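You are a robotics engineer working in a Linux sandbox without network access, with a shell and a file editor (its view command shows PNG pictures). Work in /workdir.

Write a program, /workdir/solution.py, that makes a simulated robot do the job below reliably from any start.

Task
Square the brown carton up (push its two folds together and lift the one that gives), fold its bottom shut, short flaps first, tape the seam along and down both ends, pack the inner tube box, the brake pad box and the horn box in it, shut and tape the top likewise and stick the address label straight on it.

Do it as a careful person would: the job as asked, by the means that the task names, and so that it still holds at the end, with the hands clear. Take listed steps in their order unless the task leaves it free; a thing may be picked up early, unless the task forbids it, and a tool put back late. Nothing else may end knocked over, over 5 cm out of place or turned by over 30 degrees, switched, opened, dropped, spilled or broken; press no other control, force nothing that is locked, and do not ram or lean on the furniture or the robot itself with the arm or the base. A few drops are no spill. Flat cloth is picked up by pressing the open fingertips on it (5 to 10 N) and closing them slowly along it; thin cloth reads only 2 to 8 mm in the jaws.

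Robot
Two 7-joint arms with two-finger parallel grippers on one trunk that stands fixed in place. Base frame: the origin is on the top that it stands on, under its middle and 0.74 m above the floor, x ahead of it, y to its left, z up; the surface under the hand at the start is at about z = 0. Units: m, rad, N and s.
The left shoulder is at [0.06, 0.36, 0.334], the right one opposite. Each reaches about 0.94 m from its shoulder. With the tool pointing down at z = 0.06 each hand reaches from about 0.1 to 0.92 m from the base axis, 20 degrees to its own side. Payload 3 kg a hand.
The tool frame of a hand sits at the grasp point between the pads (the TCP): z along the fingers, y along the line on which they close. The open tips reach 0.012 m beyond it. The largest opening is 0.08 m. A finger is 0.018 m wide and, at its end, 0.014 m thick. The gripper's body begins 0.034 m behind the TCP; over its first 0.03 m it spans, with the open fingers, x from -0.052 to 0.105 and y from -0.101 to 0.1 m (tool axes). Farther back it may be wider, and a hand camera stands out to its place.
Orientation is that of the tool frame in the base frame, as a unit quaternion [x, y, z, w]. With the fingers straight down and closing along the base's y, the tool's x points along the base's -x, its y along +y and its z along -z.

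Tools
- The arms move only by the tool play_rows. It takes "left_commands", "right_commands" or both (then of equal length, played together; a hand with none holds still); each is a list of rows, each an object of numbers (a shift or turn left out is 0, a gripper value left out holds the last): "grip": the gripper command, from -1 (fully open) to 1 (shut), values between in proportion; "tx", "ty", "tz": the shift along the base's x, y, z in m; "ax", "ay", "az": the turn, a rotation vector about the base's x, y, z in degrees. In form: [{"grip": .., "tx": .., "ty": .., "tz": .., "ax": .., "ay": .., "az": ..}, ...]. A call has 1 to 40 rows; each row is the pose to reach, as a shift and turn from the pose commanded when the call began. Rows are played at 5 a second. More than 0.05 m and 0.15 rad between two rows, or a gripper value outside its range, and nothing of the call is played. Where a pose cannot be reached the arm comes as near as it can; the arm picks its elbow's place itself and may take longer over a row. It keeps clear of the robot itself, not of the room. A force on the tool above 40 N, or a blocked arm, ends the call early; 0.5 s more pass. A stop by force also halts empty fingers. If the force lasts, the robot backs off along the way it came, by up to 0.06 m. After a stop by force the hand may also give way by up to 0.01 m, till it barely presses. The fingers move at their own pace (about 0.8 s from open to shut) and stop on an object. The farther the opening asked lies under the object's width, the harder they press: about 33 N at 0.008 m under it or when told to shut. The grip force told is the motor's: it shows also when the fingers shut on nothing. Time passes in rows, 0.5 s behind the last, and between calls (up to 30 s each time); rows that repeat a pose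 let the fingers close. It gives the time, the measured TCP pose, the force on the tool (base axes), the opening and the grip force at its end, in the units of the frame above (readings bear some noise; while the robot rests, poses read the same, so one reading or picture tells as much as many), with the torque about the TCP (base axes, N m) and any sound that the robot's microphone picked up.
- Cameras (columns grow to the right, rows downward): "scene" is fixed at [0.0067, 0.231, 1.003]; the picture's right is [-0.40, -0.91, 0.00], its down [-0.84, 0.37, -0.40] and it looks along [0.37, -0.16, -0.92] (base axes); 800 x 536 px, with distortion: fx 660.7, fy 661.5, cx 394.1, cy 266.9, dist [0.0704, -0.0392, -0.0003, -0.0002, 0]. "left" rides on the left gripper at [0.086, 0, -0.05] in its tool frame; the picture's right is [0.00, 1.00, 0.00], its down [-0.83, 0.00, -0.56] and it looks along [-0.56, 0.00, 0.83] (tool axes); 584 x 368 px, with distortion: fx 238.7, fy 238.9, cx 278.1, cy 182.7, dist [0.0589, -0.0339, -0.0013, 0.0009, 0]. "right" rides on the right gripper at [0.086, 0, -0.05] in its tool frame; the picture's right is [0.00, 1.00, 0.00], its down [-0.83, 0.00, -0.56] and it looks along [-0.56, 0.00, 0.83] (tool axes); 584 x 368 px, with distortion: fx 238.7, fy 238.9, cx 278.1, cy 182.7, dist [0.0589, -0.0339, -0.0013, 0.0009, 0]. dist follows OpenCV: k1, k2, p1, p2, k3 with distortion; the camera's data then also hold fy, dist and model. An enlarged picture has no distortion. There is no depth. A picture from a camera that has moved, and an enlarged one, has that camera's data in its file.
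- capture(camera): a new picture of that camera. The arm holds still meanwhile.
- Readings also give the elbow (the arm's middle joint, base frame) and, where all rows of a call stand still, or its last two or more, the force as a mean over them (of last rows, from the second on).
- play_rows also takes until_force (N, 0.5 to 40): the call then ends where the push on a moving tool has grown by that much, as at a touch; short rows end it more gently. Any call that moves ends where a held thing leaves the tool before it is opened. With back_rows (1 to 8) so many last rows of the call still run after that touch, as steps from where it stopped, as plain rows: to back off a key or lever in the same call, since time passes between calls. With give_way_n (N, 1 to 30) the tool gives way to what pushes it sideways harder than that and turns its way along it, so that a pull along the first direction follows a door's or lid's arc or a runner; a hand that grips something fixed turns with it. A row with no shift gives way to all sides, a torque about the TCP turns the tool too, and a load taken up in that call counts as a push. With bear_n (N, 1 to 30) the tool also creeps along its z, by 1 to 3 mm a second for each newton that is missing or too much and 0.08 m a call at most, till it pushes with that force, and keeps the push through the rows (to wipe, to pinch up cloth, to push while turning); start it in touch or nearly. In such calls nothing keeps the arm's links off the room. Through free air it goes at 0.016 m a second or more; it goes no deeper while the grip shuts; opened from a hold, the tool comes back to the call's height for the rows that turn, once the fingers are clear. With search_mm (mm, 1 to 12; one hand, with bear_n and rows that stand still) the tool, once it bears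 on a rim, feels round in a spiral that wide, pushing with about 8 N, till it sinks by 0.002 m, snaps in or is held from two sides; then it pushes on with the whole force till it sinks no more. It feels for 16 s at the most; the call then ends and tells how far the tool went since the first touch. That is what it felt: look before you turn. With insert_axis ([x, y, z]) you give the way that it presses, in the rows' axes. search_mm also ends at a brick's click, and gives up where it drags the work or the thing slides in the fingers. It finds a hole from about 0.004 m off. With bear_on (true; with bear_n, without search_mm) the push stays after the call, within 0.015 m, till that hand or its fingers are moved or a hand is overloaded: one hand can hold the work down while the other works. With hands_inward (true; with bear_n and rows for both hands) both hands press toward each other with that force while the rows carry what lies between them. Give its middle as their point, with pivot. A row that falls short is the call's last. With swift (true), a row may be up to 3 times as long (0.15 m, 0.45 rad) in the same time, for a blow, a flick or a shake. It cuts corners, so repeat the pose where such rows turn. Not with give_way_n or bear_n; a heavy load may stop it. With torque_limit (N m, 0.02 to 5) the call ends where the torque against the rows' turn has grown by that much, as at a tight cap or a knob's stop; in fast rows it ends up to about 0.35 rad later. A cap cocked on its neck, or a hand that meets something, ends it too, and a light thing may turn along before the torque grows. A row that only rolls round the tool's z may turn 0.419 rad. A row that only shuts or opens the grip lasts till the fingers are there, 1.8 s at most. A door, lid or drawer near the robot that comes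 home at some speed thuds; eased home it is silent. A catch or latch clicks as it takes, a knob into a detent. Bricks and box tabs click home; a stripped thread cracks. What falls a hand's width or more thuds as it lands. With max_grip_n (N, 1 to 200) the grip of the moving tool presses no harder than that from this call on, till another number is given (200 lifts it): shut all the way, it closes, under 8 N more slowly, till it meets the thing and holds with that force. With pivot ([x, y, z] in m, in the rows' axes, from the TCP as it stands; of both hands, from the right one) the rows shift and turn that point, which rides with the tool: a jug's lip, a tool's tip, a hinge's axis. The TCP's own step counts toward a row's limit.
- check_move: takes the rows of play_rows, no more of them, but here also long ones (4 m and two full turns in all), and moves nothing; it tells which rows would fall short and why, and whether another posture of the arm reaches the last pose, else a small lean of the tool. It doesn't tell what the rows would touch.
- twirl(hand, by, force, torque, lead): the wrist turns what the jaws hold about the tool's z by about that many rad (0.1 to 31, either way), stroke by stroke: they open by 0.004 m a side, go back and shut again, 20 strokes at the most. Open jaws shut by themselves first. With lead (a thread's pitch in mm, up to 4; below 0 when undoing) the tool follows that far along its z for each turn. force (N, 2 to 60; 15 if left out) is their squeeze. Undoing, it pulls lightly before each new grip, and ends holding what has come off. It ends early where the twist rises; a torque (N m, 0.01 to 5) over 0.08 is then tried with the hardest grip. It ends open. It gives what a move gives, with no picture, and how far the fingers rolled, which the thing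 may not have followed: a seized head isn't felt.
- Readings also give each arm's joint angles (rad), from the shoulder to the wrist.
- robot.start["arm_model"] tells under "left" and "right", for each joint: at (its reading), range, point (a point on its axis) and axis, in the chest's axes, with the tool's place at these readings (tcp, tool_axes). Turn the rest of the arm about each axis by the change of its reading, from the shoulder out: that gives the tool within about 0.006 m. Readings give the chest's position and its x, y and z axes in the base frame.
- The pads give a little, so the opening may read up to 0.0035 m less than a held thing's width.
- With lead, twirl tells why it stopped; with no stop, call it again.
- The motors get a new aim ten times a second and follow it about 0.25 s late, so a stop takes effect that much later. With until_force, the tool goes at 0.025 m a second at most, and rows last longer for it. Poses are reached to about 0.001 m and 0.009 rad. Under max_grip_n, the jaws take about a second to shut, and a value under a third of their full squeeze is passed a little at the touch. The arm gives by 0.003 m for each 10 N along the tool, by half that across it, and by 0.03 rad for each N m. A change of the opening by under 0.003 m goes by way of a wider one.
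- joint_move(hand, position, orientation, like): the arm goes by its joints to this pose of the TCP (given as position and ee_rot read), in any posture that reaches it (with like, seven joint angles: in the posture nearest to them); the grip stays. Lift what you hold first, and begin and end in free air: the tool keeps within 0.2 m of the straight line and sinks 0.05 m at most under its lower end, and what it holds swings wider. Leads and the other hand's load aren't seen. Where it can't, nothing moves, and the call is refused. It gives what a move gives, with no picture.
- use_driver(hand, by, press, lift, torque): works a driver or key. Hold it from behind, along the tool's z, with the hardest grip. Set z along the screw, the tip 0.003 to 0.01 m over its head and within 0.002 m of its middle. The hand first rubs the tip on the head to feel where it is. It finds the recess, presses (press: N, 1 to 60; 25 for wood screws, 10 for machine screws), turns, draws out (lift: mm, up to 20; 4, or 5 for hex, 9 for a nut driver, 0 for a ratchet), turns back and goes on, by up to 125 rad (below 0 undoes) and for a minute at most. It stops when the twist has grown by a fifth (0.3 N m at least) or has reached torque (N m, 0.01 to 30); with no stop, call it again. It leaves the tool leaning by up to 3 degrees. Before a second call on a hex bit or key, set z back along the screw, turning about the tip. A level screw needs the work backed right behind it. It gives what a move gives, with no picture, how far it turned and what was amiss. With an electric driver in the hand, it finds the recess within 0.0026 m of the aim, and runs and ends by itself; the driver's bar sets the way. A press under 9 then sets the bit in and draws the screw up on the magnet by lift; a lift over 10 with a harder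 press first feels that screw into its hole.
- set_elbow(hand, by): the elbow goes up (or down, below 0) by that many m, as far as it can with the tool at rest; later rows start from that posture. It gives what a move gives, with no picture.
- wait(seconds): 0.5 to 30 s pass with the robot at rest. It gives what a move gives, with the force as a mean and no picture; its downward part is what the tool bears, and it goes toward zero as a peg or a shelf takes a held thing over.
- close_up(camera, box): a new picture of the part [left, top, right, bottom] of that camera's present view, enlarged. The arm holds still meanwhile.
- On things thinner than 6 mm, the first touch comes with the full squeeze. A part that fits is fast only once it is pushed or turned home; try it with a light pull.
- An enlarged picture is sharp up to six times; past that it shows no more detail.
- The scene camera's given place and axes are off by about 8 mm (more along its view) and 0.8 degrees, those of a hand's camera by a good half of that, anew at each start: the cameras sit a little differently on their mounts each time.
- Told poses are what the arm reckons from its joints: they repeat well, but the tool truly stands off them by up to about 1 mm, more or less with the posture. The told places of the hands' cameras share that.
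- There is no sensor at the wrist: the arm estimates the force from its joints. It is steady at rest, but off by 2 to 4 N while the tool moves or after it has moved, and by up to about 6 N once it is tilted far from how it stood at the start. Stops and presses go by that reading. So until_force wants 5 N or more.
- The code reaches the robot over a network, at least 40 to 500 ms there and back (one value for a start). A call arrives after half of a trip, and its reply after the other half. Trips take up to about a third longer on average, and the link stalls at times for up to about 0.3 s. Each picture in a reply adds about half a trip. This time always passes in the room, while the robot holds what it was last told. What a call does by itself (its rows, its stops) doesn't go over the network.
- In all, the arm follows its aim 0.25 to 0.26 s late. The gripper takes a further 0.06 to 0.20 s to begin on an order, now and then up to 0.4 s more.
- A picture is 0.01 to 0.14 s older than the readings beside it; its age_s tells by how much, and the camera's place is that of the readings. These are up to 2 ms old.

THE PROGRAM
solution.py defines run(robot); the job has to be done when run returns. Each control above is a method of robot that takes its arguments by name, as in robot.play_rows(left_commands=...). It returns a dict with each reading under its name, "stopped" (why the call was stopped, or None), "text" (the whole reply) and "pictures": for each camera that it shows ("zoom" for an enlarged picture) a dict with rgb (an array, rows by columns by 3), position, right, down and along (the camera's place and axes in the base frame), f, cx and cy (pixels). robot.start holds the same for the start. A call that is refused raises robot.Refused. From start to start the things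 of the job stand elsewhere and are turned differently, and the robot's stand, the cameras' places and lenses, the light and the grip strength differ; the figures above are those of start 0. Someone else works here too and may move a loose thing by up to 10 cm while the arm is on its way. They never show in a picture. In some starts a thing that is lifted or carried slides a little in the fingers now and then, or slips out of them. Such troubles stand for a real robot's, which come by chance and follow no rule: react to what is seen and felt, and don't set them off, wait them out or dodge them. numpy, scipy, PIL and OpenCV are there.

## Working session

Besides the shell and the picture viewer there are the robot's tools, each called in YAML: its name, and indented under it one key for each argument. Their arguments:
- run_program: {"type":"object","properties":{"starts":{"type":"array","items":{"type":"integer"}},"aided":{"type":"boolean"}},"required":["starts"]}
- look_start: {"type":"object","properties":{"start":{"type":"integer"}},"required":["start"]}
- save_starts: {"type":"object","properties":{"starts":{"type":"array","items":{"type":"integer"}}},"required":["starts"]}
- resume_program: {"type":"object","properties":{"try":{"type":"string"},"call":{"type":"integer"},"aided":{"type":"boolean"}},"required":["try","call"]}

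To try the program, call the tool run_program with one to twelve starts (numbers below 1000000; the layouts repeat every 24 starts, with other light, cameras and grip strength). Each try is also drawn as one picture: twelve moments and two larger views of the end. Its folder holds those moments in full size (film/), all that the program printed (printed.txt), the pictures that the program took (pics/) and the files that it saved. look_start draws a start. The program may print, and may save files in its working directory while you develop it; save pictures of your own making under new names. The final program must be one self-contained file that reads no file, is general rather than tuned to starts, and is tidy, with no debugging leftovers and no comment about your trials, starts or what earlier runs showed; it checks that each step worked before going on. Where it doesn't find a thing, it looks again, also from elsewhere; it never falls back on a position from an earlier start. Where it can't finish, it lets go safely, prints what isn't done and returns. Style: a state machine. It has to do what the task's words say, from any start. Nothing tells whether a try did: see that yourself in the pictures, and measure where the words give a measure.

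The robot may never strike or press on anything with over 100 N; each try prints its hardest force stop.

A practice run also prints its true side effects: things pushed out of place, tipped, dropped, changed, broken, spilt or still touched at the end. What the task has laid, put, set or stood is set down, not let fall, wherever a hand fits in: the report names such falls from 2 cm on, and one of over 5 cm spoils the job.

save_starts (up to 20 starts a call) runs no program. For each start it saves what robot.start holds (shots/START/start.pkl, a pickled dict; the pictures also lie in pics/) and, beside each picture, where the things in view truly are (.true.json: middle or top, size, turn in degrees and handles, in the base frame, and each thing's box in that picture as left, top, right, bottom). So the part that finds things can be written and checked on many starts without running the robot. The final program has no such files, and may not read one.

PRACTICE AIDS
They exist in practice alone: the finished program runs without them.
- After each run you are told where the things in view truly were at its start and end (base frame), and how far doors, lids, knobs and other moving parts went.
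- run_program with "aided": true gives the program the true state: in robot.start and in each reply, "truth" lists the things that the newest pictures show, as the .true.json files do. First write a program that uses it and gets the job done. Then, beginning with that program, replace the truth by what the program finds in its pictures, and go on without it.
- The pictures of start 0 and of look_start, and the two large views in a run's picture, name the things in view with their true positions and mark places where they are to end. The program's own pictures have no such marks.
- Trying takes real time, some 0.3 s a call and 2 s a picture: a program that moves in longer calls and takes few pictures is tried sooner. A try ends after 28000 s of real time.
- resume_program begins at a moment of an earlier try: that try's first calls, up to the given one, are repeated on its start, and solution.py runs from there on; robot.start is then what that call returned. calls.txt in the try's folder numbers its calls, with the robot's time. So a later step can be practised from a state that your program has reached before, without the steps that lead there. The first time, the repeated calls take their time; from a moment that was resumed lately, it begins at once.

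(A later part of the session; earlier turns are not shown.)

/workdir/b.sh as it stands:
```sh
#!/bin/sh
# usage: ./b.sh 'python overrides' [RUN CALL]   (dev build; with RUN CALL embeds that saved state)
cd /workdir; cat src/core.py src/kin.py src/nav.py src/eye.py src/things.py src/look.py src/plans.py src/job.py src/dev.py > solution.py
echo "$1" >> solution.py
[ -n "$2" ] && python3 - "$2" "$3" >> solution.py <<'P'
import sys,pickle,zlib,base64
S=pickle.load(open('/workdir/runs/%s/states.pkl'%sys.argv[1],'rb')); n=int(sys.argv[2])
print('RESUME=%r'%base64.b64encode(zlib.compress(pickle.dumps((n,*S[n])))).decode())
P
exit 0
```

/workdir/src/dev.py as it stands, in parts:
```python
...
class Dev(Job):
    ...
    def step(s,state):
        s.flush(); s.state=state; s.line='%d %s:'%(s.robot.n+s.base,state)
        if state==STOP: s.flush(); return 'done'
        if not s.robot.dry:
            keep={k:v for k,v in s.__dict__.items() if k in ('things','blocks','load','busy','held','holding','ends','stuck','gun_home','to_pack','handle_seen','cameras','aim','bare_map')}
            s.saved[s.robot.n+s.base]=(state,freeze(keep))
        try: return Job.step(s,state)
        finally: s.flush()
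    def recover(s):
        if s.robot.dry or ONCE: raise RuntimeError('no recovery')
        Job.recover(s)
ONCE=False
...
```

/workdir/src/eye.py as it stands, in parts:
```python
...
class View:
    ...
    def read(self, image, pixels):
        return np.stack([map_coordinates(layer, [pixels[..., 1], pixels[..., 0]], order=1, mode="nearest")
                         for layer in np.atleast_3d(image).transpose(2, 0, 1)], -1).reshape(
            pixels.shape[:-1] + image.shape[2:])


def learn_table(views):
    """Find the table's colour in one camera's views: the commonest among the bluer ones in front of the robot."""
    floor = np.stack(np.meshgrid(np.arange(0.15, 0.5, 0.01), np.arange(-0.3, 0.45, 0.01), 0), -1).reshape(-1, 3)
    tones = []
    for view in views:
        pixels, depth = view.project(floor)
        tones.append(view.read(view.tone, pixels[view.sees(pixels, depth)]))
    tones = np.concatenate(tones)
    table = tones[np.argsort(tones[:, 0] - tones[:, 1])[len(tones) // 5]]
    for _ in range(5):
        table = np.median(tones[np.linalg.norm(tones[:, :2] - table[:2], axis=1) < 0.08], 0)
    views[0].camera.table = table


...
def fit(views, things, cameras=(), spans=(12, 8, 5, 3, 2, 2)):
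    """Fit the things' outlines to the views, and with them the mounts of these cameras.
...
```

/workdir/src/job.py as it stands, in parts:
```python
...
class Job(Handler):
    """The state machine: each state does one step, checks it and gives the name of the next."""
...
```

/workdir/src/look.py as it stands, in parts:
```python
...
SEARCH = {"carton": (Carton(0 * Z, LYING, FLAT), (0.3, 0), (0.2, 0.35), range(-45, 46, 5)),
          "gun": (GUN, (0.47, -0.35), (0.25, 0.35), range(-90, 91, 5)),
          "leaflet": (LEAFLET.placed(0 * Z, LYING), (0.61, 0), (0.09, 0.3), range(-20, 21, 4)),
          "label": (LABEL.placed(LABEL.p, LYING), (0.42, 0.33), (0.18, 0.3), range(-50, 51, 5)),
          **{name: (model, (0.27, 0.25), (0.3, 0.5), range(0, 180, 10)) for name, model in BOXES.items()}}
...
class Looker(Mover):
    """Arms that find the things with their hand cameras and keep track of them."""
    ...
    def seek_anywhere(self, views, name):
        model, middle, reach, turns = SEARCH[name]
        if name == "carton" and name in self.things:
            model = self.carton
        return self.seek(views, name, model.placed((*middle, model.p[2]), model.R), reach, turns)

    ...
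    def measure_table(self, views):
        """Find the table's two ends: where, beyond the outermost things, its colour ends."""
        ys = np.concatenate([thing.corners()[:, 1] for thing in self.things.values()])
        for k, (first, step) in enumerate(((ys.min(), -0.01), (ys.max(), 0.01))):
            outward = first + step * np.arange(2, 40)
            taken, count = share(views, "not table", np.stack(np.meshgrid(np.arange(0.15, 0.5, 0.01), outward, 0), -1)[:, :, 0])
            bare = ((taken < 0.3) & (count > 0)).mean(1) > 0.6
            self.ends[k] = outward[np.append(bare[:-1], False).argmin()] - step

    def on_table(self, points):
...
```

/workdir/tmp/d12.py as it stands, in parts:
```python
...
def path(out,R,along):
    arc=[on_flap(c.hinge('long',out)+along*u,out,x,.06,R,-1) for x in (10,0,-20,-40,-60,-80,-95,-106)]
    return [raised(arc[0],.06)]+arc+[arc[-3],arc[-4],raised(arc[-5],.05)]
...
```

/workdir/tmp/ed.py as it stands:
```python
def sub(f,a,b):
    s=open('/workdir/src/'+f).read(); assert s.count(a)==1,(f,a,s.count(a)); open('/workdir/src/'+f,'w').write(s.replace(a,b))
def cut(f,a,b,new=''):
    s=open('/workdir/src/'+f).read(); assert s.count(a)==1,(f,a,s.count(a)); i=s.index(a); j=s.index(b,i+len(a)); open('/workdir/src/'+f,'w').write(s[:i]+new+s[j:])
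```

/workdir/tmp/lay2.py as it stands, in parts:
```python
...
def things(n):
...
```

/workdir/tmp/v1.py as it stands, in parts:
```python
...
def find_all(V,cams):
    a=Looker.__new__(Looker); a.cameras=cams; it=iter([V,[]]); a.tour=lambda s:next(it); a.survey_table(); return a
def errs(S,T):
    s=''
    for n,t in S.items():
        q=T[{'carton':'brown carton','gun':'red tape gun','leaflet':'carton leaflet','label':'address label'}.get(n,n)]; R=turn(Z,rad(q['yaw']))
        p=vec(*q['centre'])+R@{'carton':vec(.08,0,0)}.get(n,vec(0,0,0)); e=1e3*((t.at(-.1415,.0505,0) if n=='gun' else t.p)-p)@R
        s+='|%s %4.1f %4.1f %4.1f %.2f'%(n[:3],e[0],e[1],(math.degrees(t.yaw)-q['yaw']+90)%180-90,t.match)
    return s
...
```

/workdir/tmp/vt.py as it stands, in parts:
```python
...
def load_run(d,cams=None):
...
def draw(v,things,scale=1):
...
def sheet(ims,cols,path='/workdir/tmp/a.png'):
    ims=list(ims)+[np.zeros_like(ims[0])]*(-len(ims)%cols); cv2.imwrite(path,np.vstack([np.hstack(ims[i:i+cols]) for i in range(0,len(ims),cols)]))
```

View /workdir/tmp/a.png

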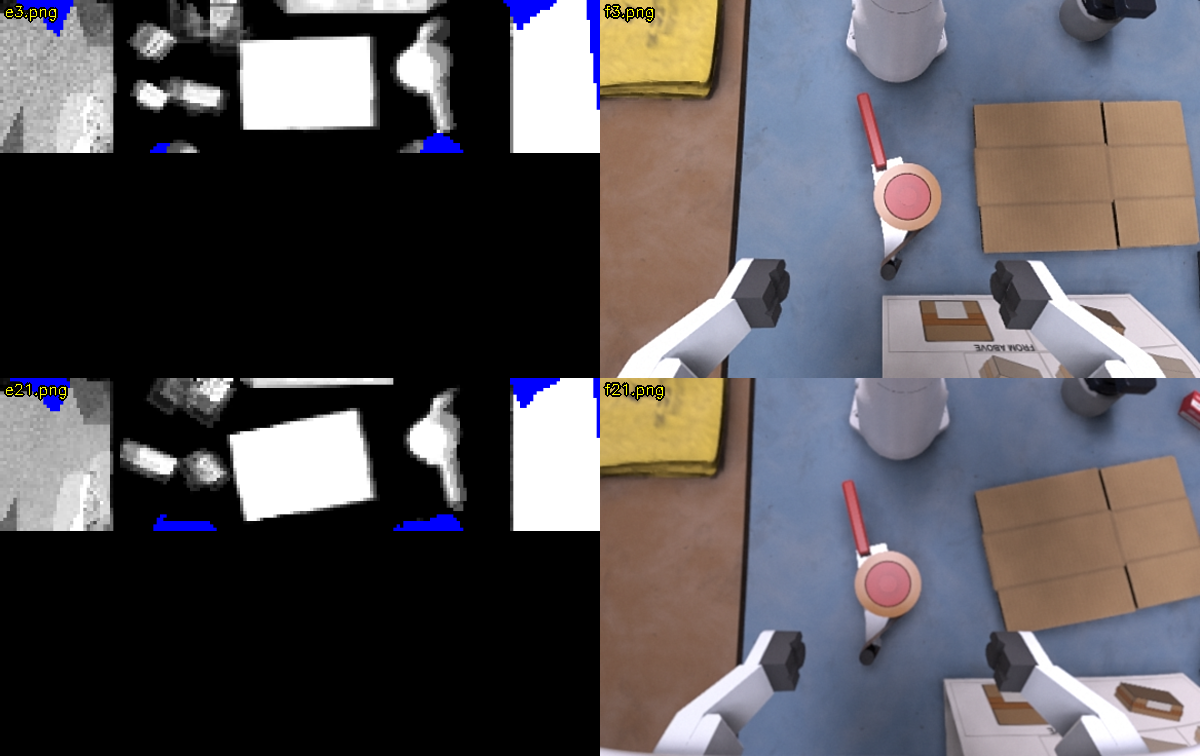

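```bash
cd /workdir; python3 - <<'E'
import sys; sys.path.insert(0,'tmp')
from ed import *
sub('look.py','''            bare = ((taken < 0.3) & (count > 0)).mean(1) > 0.6
            self.ends[k] = outward[np.append(bare[:-1], False).argmin()] - step
''','''            bare = ((taken < 0.3) & (count > 0)).mean(1)
            self.ends[k] = outward[np.cumsum(bare - 0.45).argmax()]
''')
sub('look.py','outward = first + step * np.arange(2, 40)','outward = first + step * np.arange(40)')
E
sed -n 1,40p tmp/vt.py | cut -c1-220; cat tmp/v1.py | cut -c1-220 | head -30
```

```text
import sys,glob,pickle,time,json
sys.path.insert(0,'/workdir/tmp'); import camlib
for f in ('core','kin','eye','things'): exec(compile(open('/workdir/src/%s.py'%f).read(),f,'exec'))
np.set_printoptions(precision=1,suppress=True,linewidth=200)
def finger_balls(pose,w):
    b=np.array([(0,s*(w/2+y),z,r) for s in (1,-1) for y,z,r in ((.007,.002,.022),(.016,-.016,.021),(.024,-.032,.024))])
    return pose.p+b[:,:3]@pose.R.T,b[:,3]
def load_run(d,cams=None):
    log=[e for e in pickle.load(open(d+'/log.pkl','rb')) if e[0]!='refused']; T={}; cams=cams or {h:Camera() for h in HANDS}; V=[]
    files=[f for f in sorted(glob.glob(d+'/pics/*.png')) if '000_' not in f and 'scene' not in f and 'zoom' not in f]
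    last=None
    for n,k,r in log:
        for t in r.get('truth',[]): T[t['name']]=t
        if 'left_position' in r: last=r
        if n=='capture' and k['camera']!='scene':
            h=k['camera']; c=camlib.load(files[len(V)]); C,Rr=[],[]
            for g in HANDS:
                cc,rr,kk=balls(g,np.array(last[g+'_joint angles'])); m=(kk<5) if g==h else kk>=0; C.append(cc[m]); Rr.append(rr[m]*1.1)
                cc,rr=finger_balls(Pose(last[g+'_position'],Rot.from_quat(last[g+'_ee_rot']).as_matrix()),last[g+'_width']); C.append(cc); Rr.append(rr)
            v=View(c,cams[h],np.concatenate(C+[POLE[:,:3]]),np.concatenate(Rr+[POLE[:,3]])); v.rgb=c['rgb']; v.hand=h; v.truth={t['name']:t for t in r.get('truth',[])}; V.append(v)
    return V,T,cams
def draw(v,things,scale=1):
    im=cv2.resize(np.ascontiguousarray(v.rgb[:,:,::-1]),None,fx=scale,fy=scale,interpolation=cv2.INTER_CUBIC)
    m=cv2.resize(np.uint8(v.clear<5),im.shape[1::-1],interpolation=cv2.INTER_NEAREST)>0; im[m]=im[m]//2+np.uint8([60,0,60])
    for t in things:
        a,b,s,n=outline(v,t); c=t.corners(); px,d=v.project(c[a]+s*(c[b]-c[a])); ok=v.sees(px,d)
        if not ok.any(): continue
        off,cl=edges(v,t.edge,px[ok],n[ok],3)
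        for p,o,q in zip(px[ok],off,cl): cv2.circle(im,tuple(((p+.5)*scale).astype(int)),1,(0,255,0) if q>.35 and abs(o)<1.5 else (0,0,255),-1)
    return im
def sheet(ims,cols,path='/workdir/tmp/a.png'):
    ims=list(ims)+[np.zeros_like(ims[0])]*(-len(ims)%cols); cv2.imwrite(path,np.vstack([np.hstack(ims[i:i+cols]) for i in range(0,len(ims),cols)]))
exec(open('/workdir/tmp/vt.py').read())
exec(open('/workdir/src/nav.py').read()); exec(open('/workdir/src/look.py').read())
def find_all(V,cams):
    a=Looker.__new__(Looker); a.cameras=cams; it=iter([V,[]]); a.tour=lambda s:next(it); a.survey_table(); return a
def errs(S,T):
    s=''
    for n,t in S.items():
        q=T[{'carton':'brown carton','gun':'red tape gun','leaflet':'carton leaflet','label':'address label'}.get(n,n)]; R=turn(Z,rad(q['yaw']))
        p=vec(*q['centre'])+R@{'carton':vec(.08,0,0)}.get(n,vec(0,0,0)); e=1e3*((t.at(-.1415,.0505,0) if n=='gun' else t.p)-p)@R
        s+='|%s %4.1f %4.1f %4.1f %.2f'%(n[:3],e[0],e[1],(math.degrees(t.yaw)-q['yaw']+90)%180-90,t.match)
    return s
if __name__=='__main__':
  for n in map(int,sys.argv[1:]):
    V,T,cams=load_run('runs/041_start%d'%n); t0=time.time(); a=find_all(V,cams); S=a.things
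    print(n,'%.0fs'%(time.time()-t0),errs(S,T))
    if len(sys.argv)==2: sheet([draw(v,S.values()) for v in V],3)
```

```bash
cd /workdir; python3 - <<'E'
import sys; sys.path.insert(0,'tmp')
from ed import *
sub('dev.py','''        try: return Job.step(s,state)
''','''        try: return Job.step(s,state)
        except Exception as e: s.last=str(e); raise
''')
sub('dev.py','''if s.robot.dry or ONCE: raise''','''if s.robot.dry or ONCE and 'has moved' not in s.last and 'slipped' not in s.last: raise''')
E
cat > tmp/t2.py <<'E'
exec(open('/workdir/tmp/v1.py').read().split("if __name__")[0])
for n in range(12):
    V,T,cams=load_run('runs/041_start%d'%n); a=find_all(V,cams); print(n,np.round(a.ends,2).tolist(),end='; ',flush=True)
E
python3 tmp/t2.py; ./b.sh 'ONCE=True;LOUD=("tape",)'
```

```text
Traceback (most recent call last):
  File "/workdir/tmp/t2.py", line 3, in <module>
    V,T,cams=load_run('runs/041_start%d'%n); a=find_all(V,cams); print(n,np.round(a.ends,2).tolist(),end='; ',flush=True)
                                               ~~~~~~~~^^^^^^^^
  File "<string>", line 4, in find_all
  File "<string>", line 111, in survey_table
  File "<string>", line 189, in measure_table
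AttributeError: 'Looker' object has no attribute 'ends'
```

```bash
cd /workdir; sed -i 's/a.cameras=cams; it=/a.cameras=cams; a.ends=[0,0]; it=/' tmp/v1.py; python3 tmp/t2.py
```

```text
0 [-0.64, 0.56]; Traceback (most recent call last):
  File "/workdir/tmp/t2.py", line 3, in <module>
    V,T,cams=load_run('runs/041_start%d'%n); a=find_all(V,cams); print(n,np.round(a.ends,2).tolist(),end='; ',flush=True)
                                               ~~~~~~~~^^^^^^^^
  File "<string>", line 4, in find_all
  File "<string>", line 112, in survey_table
Trouble: not found: label, brake pad box, horn box
```

```bash
cd /workdir; cat > tmp/t2.py <<'E'
exec(open('/workdir/tmp/v1.py').read().split("if __name__")[0])
for n in range(12):
    V,T,cams=load_run('runs/041_start%d'%n)
    try: a=find_all(V,cams); print(n,len(V),np.round(a.ends,2).tolist(),errs(a.things,T),flush=True)
    except Trouble as e: print(n,len(V),[v.hand for v in V],e)
E
python3 tmp/t2.py; cat runs/041_start1/printed.txt | head -5
```

```text
0 8 [-0.64, 0.56] |car  1.0  1.0  0.1 0.95|gun -1.4 -1.5  0.0 0.89|lea  5.0 -2.5 -0.2 0.59|lab -0.9  1.1 -0.1 0.92|inn -0.4 -1.7  0.3 0.70|bra  0.8  1.0  0.4 0.81|hor -1.7 -2.5  0.3 0.61
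1 8 ['right', 'right', 'right', 'right', 'left', 'left', 'left', 'left'] not found: label, brake pad box, horn box
2 8 [-0.63, 0.56] |car -0.2 -0.3 -0.6 0.96|gun -2.5 -0.3  0.4 0.90|lea  2.1 -1.1  0.2 0.56|lab  0.3  1.9  0.1 0.89|inn -0.8 -0.9 -0.1 0.74|bra -1.9 -2.3 -0.3 0.89|hor  1.1  1.4 -0.3 0.68
3 8 [-0.63, 0.55] |car  0.7  0.4  0.2 0.93|gun -1.0 -0.2  0.4 0.81|lea  0.5  1.7 -0.1 0.58|lab  2.6  0.5  0.1 0.87|inn -1.4 -0.4 -0.3 0.79|bra -1.9  0.2 -0.2 0.79|hor  1.5 -1.0  1.4 0.71
4 8 [-0.75, 0.45] |car  2.8  1.4 -0.6 0.89|gun  1.9 -5.6  0.2 0.84|lea  1.7  4.2 -0.2 0.57|lab  0.8  0.6  0.2 0.91|inn -0.8 -1.1  0.7 0.70|bra -1.6 -0.5  0.1 0.86|hor -0.6 -2.4  0.4 0.71
5 8 [-0.54, 0.65] |car  0.1  0.2  0.4 0.95|gun -1.9 -0.6  0.6 0.90|lea  1.7 -1.9  0.1 0.47|lab  0.1 -0.3  0.3 0.93|inn  0.6 -0.5  0.5 0.68|bra  0.0  0.7  1.1 0.91|hor -0.1 -0.5  0.0 0.64
6 8 [-0.63, 0.56] |car -0.6  0.4 -0.1 0.99|gun -2.0  0.4 -0.3 0.91|lea -0.5 -0.9 -0.5 0.58|lab  0.2  0.4 -0.1 0.92|inn -0.3 -1.1 -0.0 0.57|bra -1.3 -0.8  0.3 0.81|hor -0.2  1.7  0.2 0.70
7 8 [-0.63, 0.56] |car  0.1 -0.4 -0.2 0.96|gun -2.1  0.6  0.5 0.87|lea -6.7 -2.9 -0.4 0.57|lab -1.0 -0.4 -0.1 0.87|inn  0.8  0.1  0.7 0.65|bra  0.4  2.1  1.6 0.88|hor  0.8  1.2  0.3 0.75
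8 8 [-0.63, 0.56] |car -0.8  0.0  0.4 0.97|gun -1.6  1.9  0.2 0.86|lea  0.4 -1.8  0.3 0.57|lab -1.1 -0.7  0.7 0.91|inn  0.1 -2.8 -0.0 0.67|bra  1.9  0.1 -0.0 0.89|hor  0.5  2.3 -0.2 0.71
9 8 [-0.64, 0.56] |car  0.6  2.1  0.4 0.96|gun  0.6 -1.2 -0.2 0.88|lea -0.1  0.9 -0.1 0.54|lab -0.4  0.3 -0.3 0.89|inn  0.1  0.1 -0.1 0.74|bra  0.1  1.4  0.3 0.86|hor -0.9 -0.8  1.0 0.74
10 8 [-0.44, 0.75] |car -0.8  0.7 -0.0 0.98|gun -1.0  0.2  0.4 0.91|lea -2.1 -0.9 -0.0 0.52|lab -1.2  0.6  0.3 0.93|inn  0.4  2.7  0.0 0.57|bra -2.0 -3.3  1.4 0.67|hor -1.4  1.1  1.5 0.62
11 8 [-0.43, 0.75] |car  0.6  0.9  0.4 0.97|gun -1.4 -0.4 -0.3 0.90|lea  0.9 -0.8  0.0 0.52|lab  1.6 -0.6  0.3 0.93|inn  0.8  0.2  0.6 0.62|bra  0.2 -0.1  0.5 0.87|hor -0.7 -0.3  0.3 0.65
```

```bash
cd /workdir; cat > tmp/t3.py <<'E'
exec(open('/workdir/tmp/v1.py').read().split("if __name__")[0])
V,T,cams=load_run('runs/041_start1')
for c in cams.values(): learn_table([v for v in V if v.camera is c]); print(c.table*100)
a=Looker.__new__(Looker); a.things={}
for n in SEARCH: a.things[n]=a.seek_anywhere(V,n)
print(errs(a.things,T))
f=fit(V,list(a.things.values()),list(cams.values()),(12,8,8,5,5,3,2,2)); print(errs(dict(zip(SEARCH,f)),T)); print([c.mount*1e3 for c in cams.values()])
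sheet([draw(v,f) for v in V[4:]],2)
E
python3 tmp/t3.py
```

```text
[-26.5   5.2 446.5]
[-11.5  21.2 490.9]
|car  1.2  9.8  2.0 0.00|gun  0.3 -0.0  0.0 0.00|lea -4.5  9.2  1.0 0.00|lab 178.2 -27.4  2.0 0.00|inn 12.7  4.4  7.0 0.00|bra -0.2  5.1 -9.0 0.00|hor  4.5  4.1 -7.0 0.00
|car  0.2  2.1  0.1 0.56|gun -1.0  0.7  0.5 0.81|lea -2.9 -0.1  0.2 0.36|lab 184.6 -52.1 -4.9 0.09|inn  1.9 -3.5 -0.2 0.49|bra -1.2  3.7  0.4 0.28|hor -3.1 -0.1  0.7 0.25
[array([-3.5,  6.8,  5.2,  2.8, -2.9, -4. ]), array([ 1.6, -3.4,  1.6,  3.7, -5. ,  2.3])]
```

View /workdir/tmp/a.png

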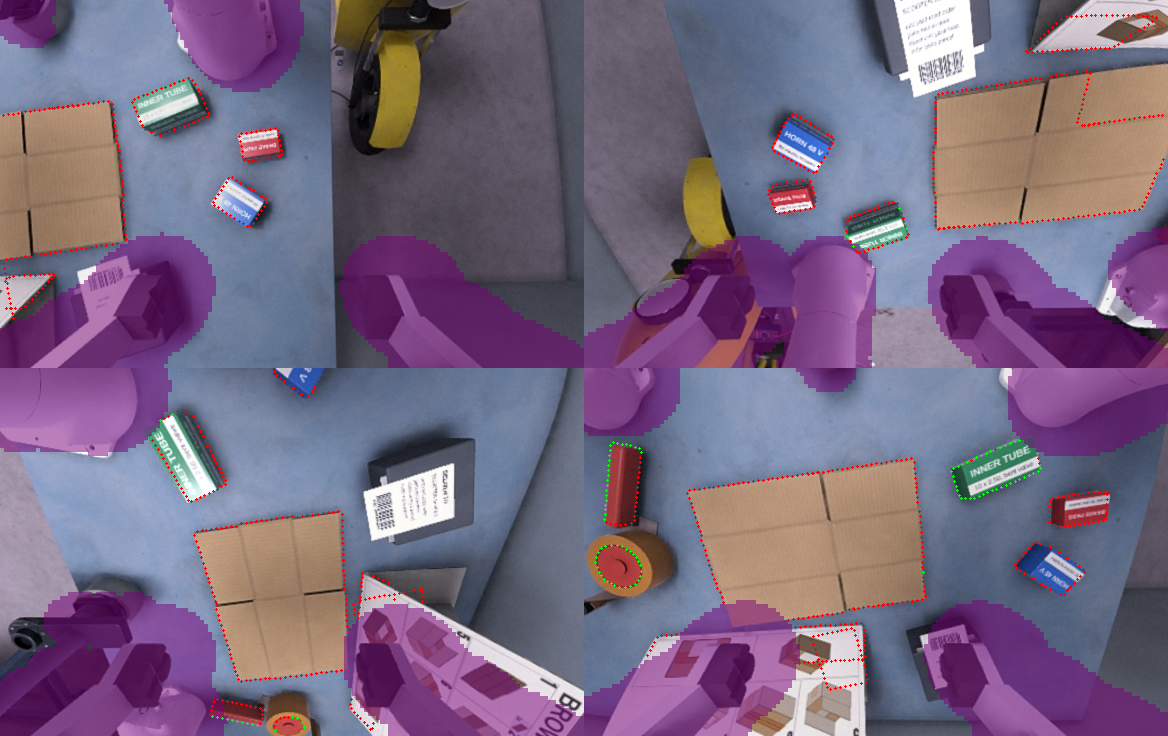

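```bash
cd /workdir; python3 - <<'E'
import sys; sys.path.insert(0,'tmp')
from ed import *
sub('eye.py','''    table = tones[np.argsort(tones[:, 0] - tones[:, 1])[len(tones) // 5]]
''','''    table = np.median(tones[np.argsort(tones[:, 0] - tones[:, 1])[:len(tones) // 3]], 0)
''')
E
python3 tmp/t2.py | cut -c1-200;  ./b.sh 'ONCE=True;LOUD=("tape",)'
```

```text
0 8 [-0.64, 0.56] |car  1.0  1.0  0.1 0.95|gun -1.4 -1.5  0.0 0.89|lea  5.0 -2.5 -0.2 0.59|lab -0.9  1.1 -0.1 0.92|inn -0.4 -1.7  0.3 0.70|bra  0.8  1.0  0.4 0.81|hor -1.7 -2.5  0.3 0.61
1 8 [-0.63, 0.55] |car -0.0  1.7  0.2 0.96|gun -1.0  1.1  0.3 0.86|lea -2.0  0.3  0.3 0.49|lab -1.2  1.4 -0.0 0.88|inn  1.1 -1.5  0.3 0.73|bra -1.2  1.5  0.8 0.85|hor -2.0 -0.5  0.8 0.76
2 8 [-0.63, 0.56] |car -0.2 -0.3 -0.6 0.96|gun -2.5 -0.3  0.4 0.90|lea  2.1 -1.1  0.2 0.56|lab  0.3  1.9  0.1 0.89|inn -0.8 -0.9 -0.1 0.74|bra -1.9 -2.3 -0.3 0.89|hor  1.1  1.4 -0.3 0.68
3 8 [-0.63, 0.55] |car  0.7  0.4  0.2 0.93|gun -1.0 -0.2  0.4 0.81|lea  0.5  1.7 -0.1 0.58|lab  2.6  0.5  0.1 0.87|inn -1.4 -0.4 -0.3 0.79|bra -1.9  0.2 -0.2 0.79|hor  1.5 -1.0  1.4 0.71
4 8 [-0.75, 0.45] |car  2.8  1.4 -0.6 0.89|gun  1.9 -5.6  0.2 0.84|lea  1.7  4.2 -0.2 0.57|lab  0.8  0.6  0.2 0.91|inn -0.8 -1.1  0.7 0.70|bra -1.6 -0.5  0.1 0.86|hor -0.6 -2.4  0.4 0.71
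5 8 [-0.54, 0.65] |car  0.1  0.2  0.4 0.95|gun -1.9 -0.6  0.6 0.90|lea  1.7 -1.9  0.1 0.47|lab  0.1 -0.3  0.3 0.93|inn  0.6 -0.5  0.5 0.68|bra  0.0  0.7  1.1 0.91|hor -0.1 -0.5  0.0 0.64
6 8 [-0.63, 0.56] |car -0.6  0.4 -0.1 0.99|gun -2.0  0.4 -0.3 0.91|lea -0.5 -0.9 -0.5 0.58|lab  0.2  0.4 -0.1 0.92|inn -0.3 -1.1 -0.0 0.57|bra -1.3 -0.8  0.3 0.81|hor -0.2  1.7  0.2 0.70
7 8 [-0.63, 0.56] |car  0.1 -0.4 -0.2 0.96|gun -2.1  0.6  0.5 0.87|lea -6.7 -2.9 -0.4 0.57|lab -1.0 -0.4 -0.1 0.87|inn  0.8  0.1  0.7 0.65|bra  0.4  2.1  1.6 0.88|hor  0.8  1.2  0.3 0.75
8 8 [-0.63, 0.56] |car -0.8  0.0  0.4 0.97|gun -1.6  1.9  0.2 0.86|lea  0.4 -1.8  0.3 0.57|lab -1.1 -0.7  0.7 0.91|inn  0.1 -2.8 -0.0 0.67|bra  1.9  0.1 -0.0 0.89|hor  0.5  2.3 -0.2 0.71
9 8 [-0.64, 0.56] |car  0.6  2.1  0.4 0.96|gun  0.6 -1.2 -0.2 0.88|lea -0.1  0.9 -0.1 0.54|lab -0.4  0.3 -0.3 0.89|inn  0.1  0.1 -0.1 0.74|bra  0.1  1.4  0.3 0.86|hor -0.9 -0.8  1.0 0.74
10 8 [-0.44, 0.75] |car -0.8  0.7 -0.0 0.98|gun -1.0  0.2  0.4 0.91|lea -2.1 -0.9 -0.0 0.52|lab -1.2  0.6  0.3 0.93|inn  0.4  2.7  0.0 0.57|bra -2.0 -3.3  1.4 0.67|hor -1.4  1.1  1.5 0.62
11 8 [-0.43, 0.75] |car  0.6  0.9  0.4 0.97|gun -1.4 -0.4 -0.3 0.90|lea  0.9 -0.8  0.0 0.52|lab  1.6 -0.6  0.3 0.93|inn  0.8  0.2  0.6 0.62|bra  0.2 -0.1  0.5 0.87|hor -0.7 -0.3  0.3 0.65
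```

run_program:
  starts: [12,3]
  aided: true

```text
start 12: the program ran to its end; ended at 99 s after 48 calls; force stops 0; side effects: brake pad box was let fall 4 cm into its place; picture: runs/050_start12/film.png
truly, at the start (base frame, m): brown carton middle [0.371, 0.019, 0.002], turned -94.0 degrees; inner tube box middle [0.284, 0.276, 0.025], turned 4.0 degrees; brown carton inside top [0.327, 0.022, 0.084], turned -94.0 degrees; brake pad box middle [0.227, 0.378, 0.015], turned -121.0 degrees; horn box middle [0.392, 0.42, 0.023], turned -157.0 degrees; address label middle [0.499, 0.243, 0.075], turned -87.0 degrees; carton leaflet middle [0.634, -0.075, 0.133], turned -89.0 degrees; brown carton front top flap middle [0.462, 0.014, 0.002], turned to 0.0 degrees (shut 90.0, open 0.0); brown carton left top flap middle [0.461, 0.049, 0.008], turned to 0.0 degrees (shut 90.0, open 0.0); brown carton back top flap middle [0.452, -0.146, 0.011], turned to 0.0 degrees (shut 90.0, open 0.0); brown carton left wall middle [0.373, 0.054, 0.008], turned to 2.0 degrees (shut 90.0, open 0.0); brown carton back wall middle [0.361, -0.14, 0.011], turned to 178.0 degrees (shut 90.0, open 0.0); label feeder middle [0.525, 0.244, 0.038], turned -87.0 degrees; brown carton left bottom flap middle [0.286, 0.06, 0.008], turned to 0.0 degrees (shut 90.0, open 0.0); brown carton front bottom flap middle [0.28, 0.025, 0.002], turned to 0.0 degrees (shut 90.0, open 0.0); brown carton back bottom flap middle [0.27, -0.134, 0.011], turned to 0.0 degrees (shut 90.0, open 0.0)
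truly, at the end (base frame, m): brown carton middle [0.371, 0.019, 0.002], turned -94.0 degrees; inner tube box middle [0.284, 0.276, 0.025], turned 4.0 degrees; brake pad box middle [0.231, 0.379, 0.015], turned -127.0 degrees; horn box middle [0.392, 0.42, 0.023], turned -157.0 degrees; address label middle [0.499, 0.243, 0.075], turned -87.0 degrees; label feeder middle [0.525, 0.244, 0.038], turned -87.0 degrees; brown carton left bottom flap middle [0.286, 0.06, 0.008], turned to 0.0 degrees (shut 90.0, open 0.0); brown carton left wall middle [0.373, 0.054, 0.008], turned to 2.0 degrees (shut 90.0, open 0.0); brown carton front bottom flap middle [0.28, 0.025, 0.002], turned to 0.0 degrees (shut 90.0, open 0.0); brown carton left top flap middle [0.461, 0.049, 0.008], turned to 0.0 degrees (shut 90.0, open 0.0); brown carton front top flap middle [0.462, 0.014, 0.002], turned to 0.0 degrees (shut 90.0, open 0.0); red tape gun middle [0.328, -0.4, 0.029], turned 28.0 degrees
truly, parts that move: brown carton front top flap turns from 90 (shut) to 0 (open) degrees: 0 at the start, 0 to 0 on the way, 0 at the end; brown carton left top flap turns from 90 (shut) to 0 (open) degrees: 0 at the start, 0 to 0 on the way, 0 at the end; brown carton back top flap turns from 90 (shut) to 0 (open) degrees: 0 at the start, 0 to 0 on the way, 0 at the end; brown carton left wall turns from 90 (shut) to 0 (open) degrees: 2 at the start, 2 to 2 on the way, 2 at the end; brown carton back wall turns from 90 (shut) to 0 (open) degrees: 178 at the start, 178 to 178 on the way, 178 at the end; brown carton left bottom flap turns from 90 (shut) to 0 (open) degrees: 0 at the start, 0 to 0 on the way, 0 at the end; brown carton front bottom flap turns from 90 (shut) to 0 (open) degrees: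 0 at the start, 0 to 0 on the way, 0 at the end; brown carton back bottom flap turns from 90 (shut) to 0 (open) degrees: 0 at the start, 0 to 0 on the way, 0 at the end
0 survey: ends[-64.  56.]
30 make_room: brake err(0.8,1.2,-1) m0.82 [#7 15] l-brak w45.8
make_room: stopped in row 7 (left hand): the held thing left the tool; the commanded pose is now the measured one
CRASH RuntimeError('no recovery')

start 3: the program ran to its end; ended at 314 s after 153 calls; force stops 1, the hardest at 42 N; side effects: pc carton left bottom is still touched; pc carton back bottom is still touched; pc carton right bottom is still touched; picture: runs/050_start3/film.png
truly, at the start (base frame, m): brown carton middle [0.301, 0.057, 0.002], turned -88.0 degrees; inner tube box middle [0.275, 0.291, 0.025], turned 77.0 degrees; brown carton inside top [0.256, 0.055, 0.084], turned -88.0 degrees; brake pad box middle [0.27, 0.434, 0.015], turned 58.0 degrees; horn box middle [0.419, 0.413, 0.023], turned -41.0 degrees; address label middle [0.463, 0.234, 0.075], turned -89.0 degrees; carton leaflet middle [0.609, -0.172, 0.133], turned -89.0 degrees; brown carton front top flap middle [0.392, 0.06, 0.002], turned to 0.0 degrees (shut 90.0, open 0.0); brown carton back top flap middle [0.398, -0.099, 0.011], turned to 0.0 degrees (shut 90.0, open 0.0); brown carton left top flap middle [0.387, 0.095, 0.008], turned to 0.0 degrees (shut 90.0, open 0.0); label feeder middle [0.489, 0.235, 0.038], turned -89.0 degrees; brown carton back wall middle [0.307, -0.103, 0.011], turned to 178.0 degrees (shut 90.0, open 0.0); brown carton left wall middle [0.299, 0.092, 0.008], turned to 2.0 degrees (shut 90.0, open 0.0)
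truly, at the end (base frame, m): brown carton middle [0.188, 0.024, 0.132], turned -95.0 degrees; inner tube box middle [0.324, 0.302, 0.025], turned 45.0 degrees; brown carton inside top [0.269, 0.017, 0.177], turned -95.0 degrees; brake pad box middle [0.27, 0.434, 0.015], turned 58.0 degrees; horn box middle [0.419, 0.413, 0.023], turned -41.0 degrees; address label middle [0.463, 0.234, 0.075], turned -89.0 degrees; brown carton left wall middle [0.278, 0.127, 0.133], turned to 85.3 degrees (shut 90.0, open 0.0); brown carton right wall middle [0.259, -0.106, 0.133], turned to 85.3 degrees (shut 90.0, open 0.0); brown carton left bottom flap middle [0.276, 0.121, 0.219], turned to 9.9 degrees (shut 90.0, open 0.0); brown carton right bottom flap middle [0.259, -0.099, 0.219], turned to 8.9 degrees (shut 90.0, open 0.0); brown carton left top flap middle [0.279, 0.127, 0.045], turned to 0.0 degrees (shut 90.0, open 0.0); brown carton right top flap middle [0.26, -0.106, 0.045], turned to -0.0 degrees (shut 90.0, open 0.0); brown carton back wall middle [0.349, -0.002, 0.134], turned to 94.7 degrees (shut 90.0, open 0.0); brown carton back bottom flap middle [0.348, -0.002, 0.225], turned to -0.3 degrees (shut 90.0, open 0.0); brown carton back top flap middle [0.35, -0.002, 0.042], turned to 0.5 degrees (shut 90.0, open 0.0); brown carton front bottom flap middle [0.187, 0.024, 0.223], turned to 0.1 degrees (shut 90.0, open 0.0)
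truly, parts that move: brown carton front top flap turns from 90 (shut) to 0 (open) degrees: 0 at the start, 0 to 14.7 on the way, 0.8 at the end; brown carton back top flap turns from 90 (shut) to 0 (open) degrees: 0 at the start, 0 to 0.5 on the way, 0.5 at the end; brown carton left top flap turns from 90 (shut) to 0 (open) degrees: 0 at the start, 0 to 0 on the way, 0 at the end; brown carton back wall turns from 90 (shut) to 0 (open) degrees: 178 at the start, 45.7 to 178 on the way, 94.7 at the end; brown carton left wall turns from 90 (shut) to 0 (open) degrees: 2 at the start, 2 to 134.3 on the way, 85.3 at the end; brown carton right top flap turns from 90 (shut) to 0 (open) degrees: -0 at the start, -0 to -0 on the way, -0 at the end; brown carton right wall turns from 90 (shut) to 0 (open) degrees: 2 at the start, 2 to 89.3 on the way, 85.3 at the end; brown carton right bottom flap turns from 90 (shut) to 0 (open) degrees: -0 at the start, -2 to 8.9 on the way, 8.9 at the end
0 survey: ends[-63.  55.]
30 make_room: inner err(-3.2,0.4,-0) m0.60 [#1 15] r-inne w50.8 put[32. 30.]
50 make_room: gun err(-1.9,-0.7,0) m0.85 [#0 4 |r joints 4@3/7 at gun roll 5] r-gun w22.0 hw20.5(x1.9 z0.4 a0.1) put[ 30. -51.]
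75 make_room: [#0 25] (330,-118,0 a2 m0.87) err(-0.3,0.2,1.0,-0.1 a0)
93 square: [#0 15] (328,-37,1 a89 m0.77) err(-0.8,-0.3,0.2,-0.2 a-1)
118 invert: [#3 20] (266,11,-5 a82 m0.81) err(2.1,-1.2,0.9,-0.1 a0) fl[ 0 3 2 -0]/[-1 0 0 0]
143 spread_long: [#2 25]
spread_long: stopped in row 5 (left hand): the force on the tool passed its limit at 42 N (the readings are from after the stop); the commanded pose is now the measured one
CRASH RuntimeError('no recovery')
```

```bash
cd /workdir; python3 tmp/lr.py 050_start12 0 40 48 left brake | cut -c1-250; python3 tmp/lr.py 050_start3 0 118 153 left,right | grep -v "^[0-9]* \(joint\|wait\)" | cut -c1-250; ls runs/050_start3/film
```

```text
40 joint l[484 549 415] z[ -0 0 -100] F[-1 0 0] w80.0 C[366 -60 6] -3.5 [nan 0 0 0] brake[227 378 15] y-121.0 t0
41 joint l[484 549 415] z[ -0 0 -100] F[-0 -0 0] w80.0 brake[227 378 15] y-121.0 t0
42 joint l[276 385 127] z[-34 -55 -76] F[ 0 -1 1] w80.0 C[366 -60 8] -3.5 [nan nan 0 0] brake[227 378 15] y-121.0 t0
43 play_ l[276 385 127] z[-34 -55 -76] F[ 0 -1 1] w80.0 C[366 -60 8] -3.5 [nan nan 0 0] brake[227 378 15] y-121.0 t0
44 wait l[276 385 127] z[-34 -55 -76] F[ 0 -0 1] w80.0 C[366 -60 8] -3.5 [nan nan 0 0] brake[227 378 15] y-121.0 t0
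46 play_ l[226 379 26] z[-34 -55 -76] F[-0 -1 1] w80.0 C[366 -60 8] -3.5 [nan nan 0 0] brake[227 378 15] y-121.0 t0
47 play_ l[226 379 27] z[-34 -55 -76] F[-0 -0 1] w45.8 C[366 -60 8] -3.5 [nan nan 0 0] brake[228 378 15] y-121.0 t0
48 play_ l[276 385 128] z[-34 -55 -77] F[-1 -1 0] w0.0 C[366 -60 8] -3.5 [nan nan 0 0] brake[231 379 15] y-127.0 t0 stopped in row 7 (left hand): the held thing left the tool; the commanded pose i
123 play_ l[311 108 204] z[ 0 -17 -98] F[ 2 0 -2] w0.0 r[ 316 -186 204] z[ 0 17 -98] F[-0 -2 1] w0.0 C[329 -37 84] 1.1 [ 0 0 0 nan]
128 play_ l[311 108 145] z[ 0 -17 -98] F[ 1 1 -0] w0.0 r[ 316 -186 144] z[ 0 17 -98] F[-1 -2 -0] w0.0 C[329 -37 84] 1.1 [0 0 0 0]
129 play_ l[311 91 144] z[ 0 -17 -99] F[2 8 0] w0.0 r[ 316 -168 144] z[ -0 17 -99] F[ -1 -10 2] w0.0 C[330 -38 84] 0.9 [-0 0 0 0]
130 play_ l[311 90 158] z[ 0 -17 -99] F[ 0 9 -2] w0.0 r[ 315 -168 158] z[ -0 17 -99] F[ -1 -10 -0] w0.0 C[329 -36 98] 1.0 [-0 0 0 0]
131 play_ l[259 128 210] z[-89 -17 -42] F[ 2 10 -2] w0.0 r[ 258 -130 210] z[-89 17 -42] F[ 3 -10 0] w0.0 C[214 6 166] 0.7 [-0 0 0 0]
132 play_ l[333 128 152] z[-89 -17 -42] F[-0 10 1] w0.0 r[ 336 -131 155] z[-91 18 -38] F[ 7 -12 11] w0.0 C[270 6 135] 0.6 [-2 0 0 0]
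133 play_ l[333 141 152] z[-89 -17 -42] F[ 2 -0 -2] w0.0 r[ 333 -143 152] z[-89 17 -42] F[ 2 -0 0] w0.0 C[264 12 132] -4.6 [-1 0 0 0]
134 play_ l[334 141 212] z[-89 -17 -42] F[2 2 0] w0.0 r[ 333 -143 212] z[-89 17 -42] F[ 2 -2 1] w0.0 C[264 12 132] -4.6 [-1 0 0 0]
147 play_ l[331 148 222] z[-42 -30 -85] F[ 1 -0 0] w0.0 r[ 306 -148 222] z[-37 37 -85] F[0 0 0] w0.0 C[264 12 132] -4.6 [-1 0 0 0]
152 play_ l[331 149 162] z[-42 -31 -85] F[1 3 1] w0.0 r[ 306 -149 162] z[-37 37 -85] F[ 0 -2 -1] w0.0 C[264 13 132] -4.3 [ 3 -0 4 0]
153 play_ l[334 140 162] z[-41 -38 -83] F[ 3 11 -1] w0.0 r[ 310 -139 162] z[-35 44 -83] F[ -1 -10 1] w0.0 C[268 11 133] -4.7 [ 9 -0 10 0] stopped in row 5 (left hand): the force on the tool passed its limit at 42 N (th
00_0s.png
01_19s.png
02_36s.png
03_65s.png
04_83s.png
05_109s.png
06_124s.png
07_157s.png
08_188s.png
09_229s.png
10_274s.png
11_314s.png
```

View /workdir/runs/050_start3/film.png

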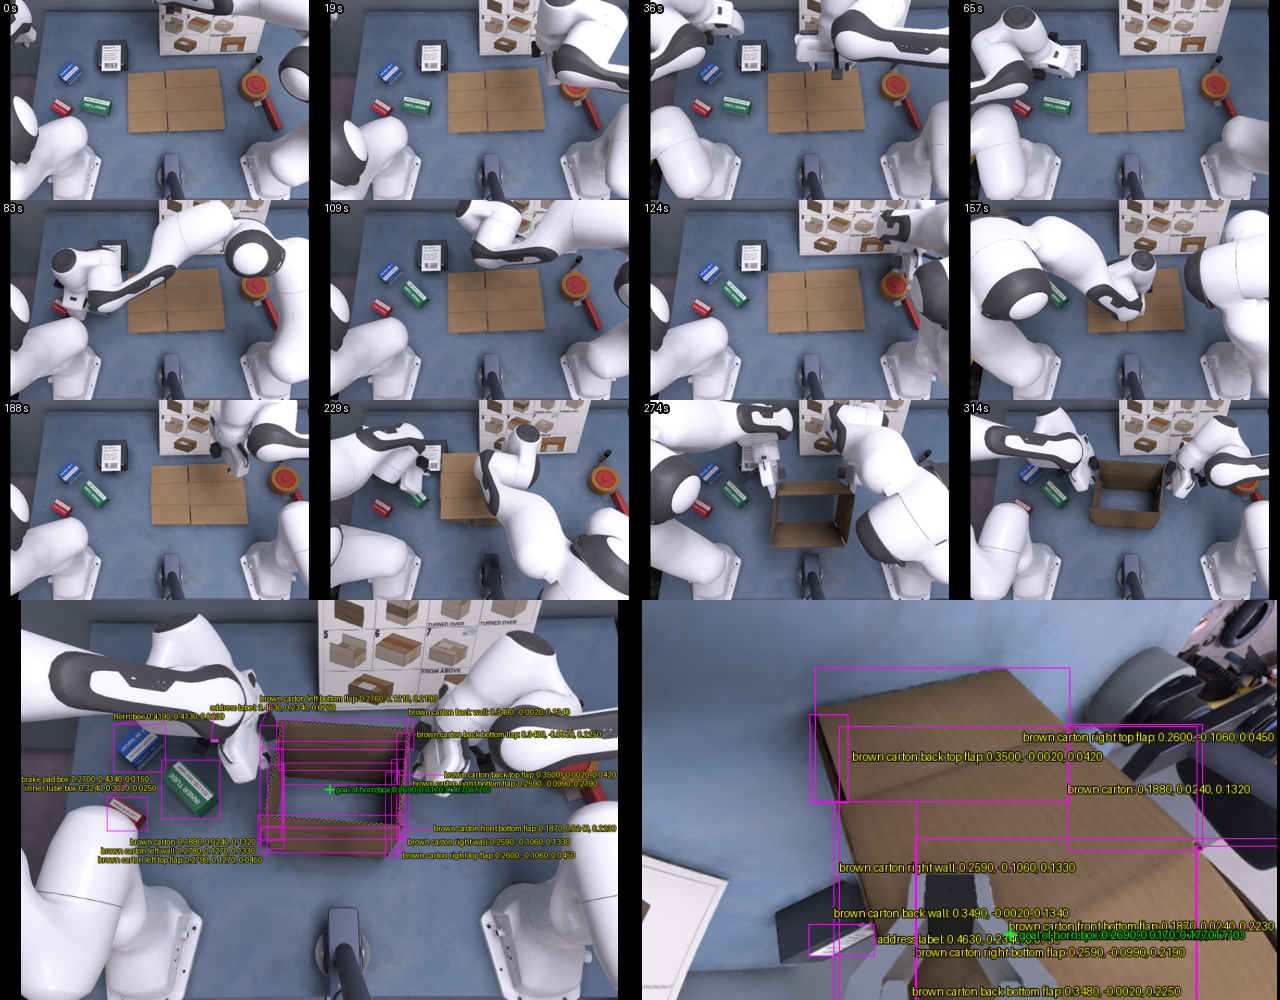

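```bash
cd /workdir; cat src/kin.py | sed -n 95,231p
```

```text
# Balls (x, y, z, radius) that cover the links; keyed by the link's number, 6 is the hand.
BALLS = {
    0: [(-0.025, 0, -0.3, 0.1), (0, 0, -0.25, 0.074), (0, 0, -0.19, 0.07), (0, 0, -0.11, 0.07), (0, 0.068, 0, 0.07), (0, -0.068, 0, 0.07)],
    2: [(0, 0, 0.09, 0.07), (0, 0, 0.16, 0.062), (0, 0, 0.22, 0.062), (0.04, 0, 0.28, 0.07),
        (CRANK, 0.055, UPPER, 0.06), (CRANK, -0.055, UPPER, 0.06)],
    3: [(-0.05, 0, 0.04, 0.068), (-CRANK, 0, 0.11, 0.06), (-CRANK, 0, 0.17, 0.058)],
    4: [(0, 0.05, -0.16, 0.04), (0, 0.075, -0.11, 0.038), (0, 0.08, -0.06, 0.04), (0, 0.07, 0, 0.055)],
    5: [(0, 0, 0, 0.052), (0.045, 0, 0, 0.05), (WRIST, 0, 0.04, 0.047), (WRIST, 0, -0.02, 0.047),
        (WRIST, 0, -0.07, 0.047)],
    6: [(0, y, z, 0.025) for y in (-0.082, -0.04, 0, 0.04, 0.082) for z in (-0.055, -0.09)]
    + [(0.092, 0, -0.067, 0.025), (0.055, 0, -0.085, 0.012), (-0.04, 0, -0.064, 0.024),
       (-0.06, 0.06, -0.125, 0.022), (-0.06, -0.06, -0.125, 0.022)],
}
FINGER_BALLS = [(0, y, 0, 0.014) for y in (-0.047, 0, 0.047)]
POLE = np.array([(0.018 - 0.2 * z, 0, z, 0.022) for z in np.arange(0.09, 1.0, 0.035)]
                + [(x, 0, 0.06, 0.045) for x in (-0.05, 0, 0.05)])


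def balls(hand, q, load=()):
    """Centres (..., n, 3), radii and link numbers of an arm's balls; those of a load count as link 7."""
    L, centres, radii, owner = links(q), [], [], []
    for k, group in list(BALLS.items()) + ([(7, load)] if len(load) else []):
        b = np.array(group, float)
        if hand == "left" and k == 7:
            b[:, 1] *= -1
        o, R = L[min(k, 6)]
        centres.append(o[..., None, :] + b[:, :3] @ R.swapaxes(-1, -2))
        radii.append(b[:, 3])
        owner.append(np.full(len(b), k))
    centres = np.concatenate(centres, -2)
    if hand == "left":
        centres = centres @ MIRROR
    return centres + SHOULDER[hand], np.concatenate(radii), np.concatenate(owner)


def ball_gap(a, ra, b, rb):
    square = (a * a).sum(-1)[..., None] + (b * b).sum(-1)[..., None, :] - 2 * a @ b.swapaxes(-1, -2)
    return (np.sqrt(np.maximum(square, 0)) - ra[:, None] - rb).min((-1, -2))


class Block:
    """A box in the room: its middle, its axes and its size."""

    def __init__(self, p, R, size):
        self.p, self.R, self.size = np.array(p, float), np.array(R, float), np.array(size, float)

    def at(self, *local):
        return self.p + self.R @ vec(*local)

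    def distance(self, points):
        d = np.abs((points - self.p) @ self.R) - self.size / 2
        return np.linalg.norm(np.maximum(d, 0), axis=-1) + np.minimum(d.max(-1), 0)


def _skin(lo, hi, spacing=0.02):
    grid = np.stack(np.meshgrid(*[np.linspace(a, b, 2 + int((b - a) / spacing)) for a, b in zip(lo, hi)]), -1)
    grid = grid.reshape(-1, 3)
    return grid[((grid == lo) | (grid == hi)).any(1)]


HAND_PARTS = np.array([((-0.02, -0.103, -0.112), (0.02, 0.103, -0.034)),
                       ((-0.052, -0.018, -0.083), (-0.02, 0.018, -0.045)),
                       ((0.075, -0.018, -0.085), (0.11, 0.018, -0.05))])
HAND_SKIN = np.concatenate([_skin(lo, hi) for lo, hi in HAND_PARTS])
FINGER_SKIN = _skin((-0.009, 0, -0.03), (0.009, 0.014, 0.012))


def hand_room(poses, blocks, touching=()):
    """The room between the hand and the things along a path; the fingers may touch the things named."""
    body = np.array([q.p + HAND_SKIN @ q.R.T for q in poses])
    fingers = []
    for q in poses:
        finger = FINGER_SKIN + Y * (0.04 if q.grip is None else 0.02 * (1 - q.grip))
        fingers.append(q.p + np.concatenate([finger, finger @ MIRROR]) @ q.R.T)
    whole = np.concatenate([body, fingers], 1)
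    room = {"hand at table": body[..., 2].min()}
    for name, block in blocks.items():
        room["hand at " + name] = block.distance(body if name in touching else whole).min()
    return room


def hands_apart(plan):
    """The least room between the two hands' bodies at the waypoints of a plan."""
    if len(plan) < 2:
        return 1.0
    points = np.array([(a.p + HAND_SKIN @ a.R.T - b.p) @ b.R for a, b in zip(*plan.values())])
    return min(Block((lo + hi) / 2, np.eye(3), hi - lo).distance(points).min() for lo, hi in HAND_PARTS)


def clearances(hand, q, blocks, others=None, load=(), free=False):
    """How much room (m) postures q (..., 7) leave, by kind; a joint's distance to its stop counts at 0.2 m/rad."""
    c, r, k = balls(hand, q, load)

    def pair(one, two):
        return ball_gap(c[..., one, :], r[one], c[..., two, :], r[two])

    moving, arm = k > 0, (k > 0) & (k < 6)
    room = {"joints": 0.2 * np.minimum(q - JOINT_LO, JOINT_HI - q).min(-1),
            "self": np.minimum(np.minimum(pair(k >= 4, k == 0), pair(k >= 6, (k == 2) | (k == 3))) - 0.01,
                               pair(k >= 6, k == 4) + 0.015),
            "pole": ball_gap(c[..., moving, :], r[moving], POLE[:, :3], POLE[:, 3]),
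            "table": (c[..., arm, 2] - r[arm]).min(-1) - 0.02,
            "wall": (0.74 - c[..., 0] - r).min(-1)}
    coarse = moving if free else arm
    for name, block in blocks.items():
        room[name] = (block.distance(c[..., coarse, :]) - r[coarse]).min(-1)
    if others is not None:
        room["other arm"] = ball_gap(c[..., moving, :], r[moving], *others) - 0.01
    return room


def least(room):
    return np.min(list(room.values()), 0)


def stride(a, b, step=0.04, spin=0.13):
    """How many steps lie between two poses."""
    return max(np.linalg.norm(a.p - b.p) / step, np.linalg.norm(rotvec(b.R @ a.R.T)) / spin)


def dense(plan, step=0.04, spin=0.13):
    """Tool paths cut into short steps, the same number for both hands."""
    out = {h: [ways[0]] for h, ways in plan.items()}
    for i in range(1, max(map(len, plan.values()))):
        legs = {h: (out[h][-1], ways[min(i, len(ways) - 1)]) for h, ways in plan.items()}
        n = max(1, math.ceil(max(stride(a, b, step, spin) for a, b in legs.values()) - 1e-6))
        for h, (a, b) in legs.items():
            out[h] += [a.toward(b, (k + 1) / n) for k in range(n)]
    return out


def arms_apart(left, right, loads):
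    """The room between the arms in these postures; what is left between the hands themselves does not count."""
    (a, ra, ka), (b, rb, kb) = balls("left", left, loads["left"]), balls("right", right, loads["right"])
    return np.minimum(ball_gap(a[..., (ka > 0) & (ka != 6), :], ra[(ka > 0) & (ka != 6)], b, rb),
                      ball_gap(a[..., ka == 6, :], ra[ka == 6], b[..., kb != 6, :], rb[kb != 6])) - 0.01
```

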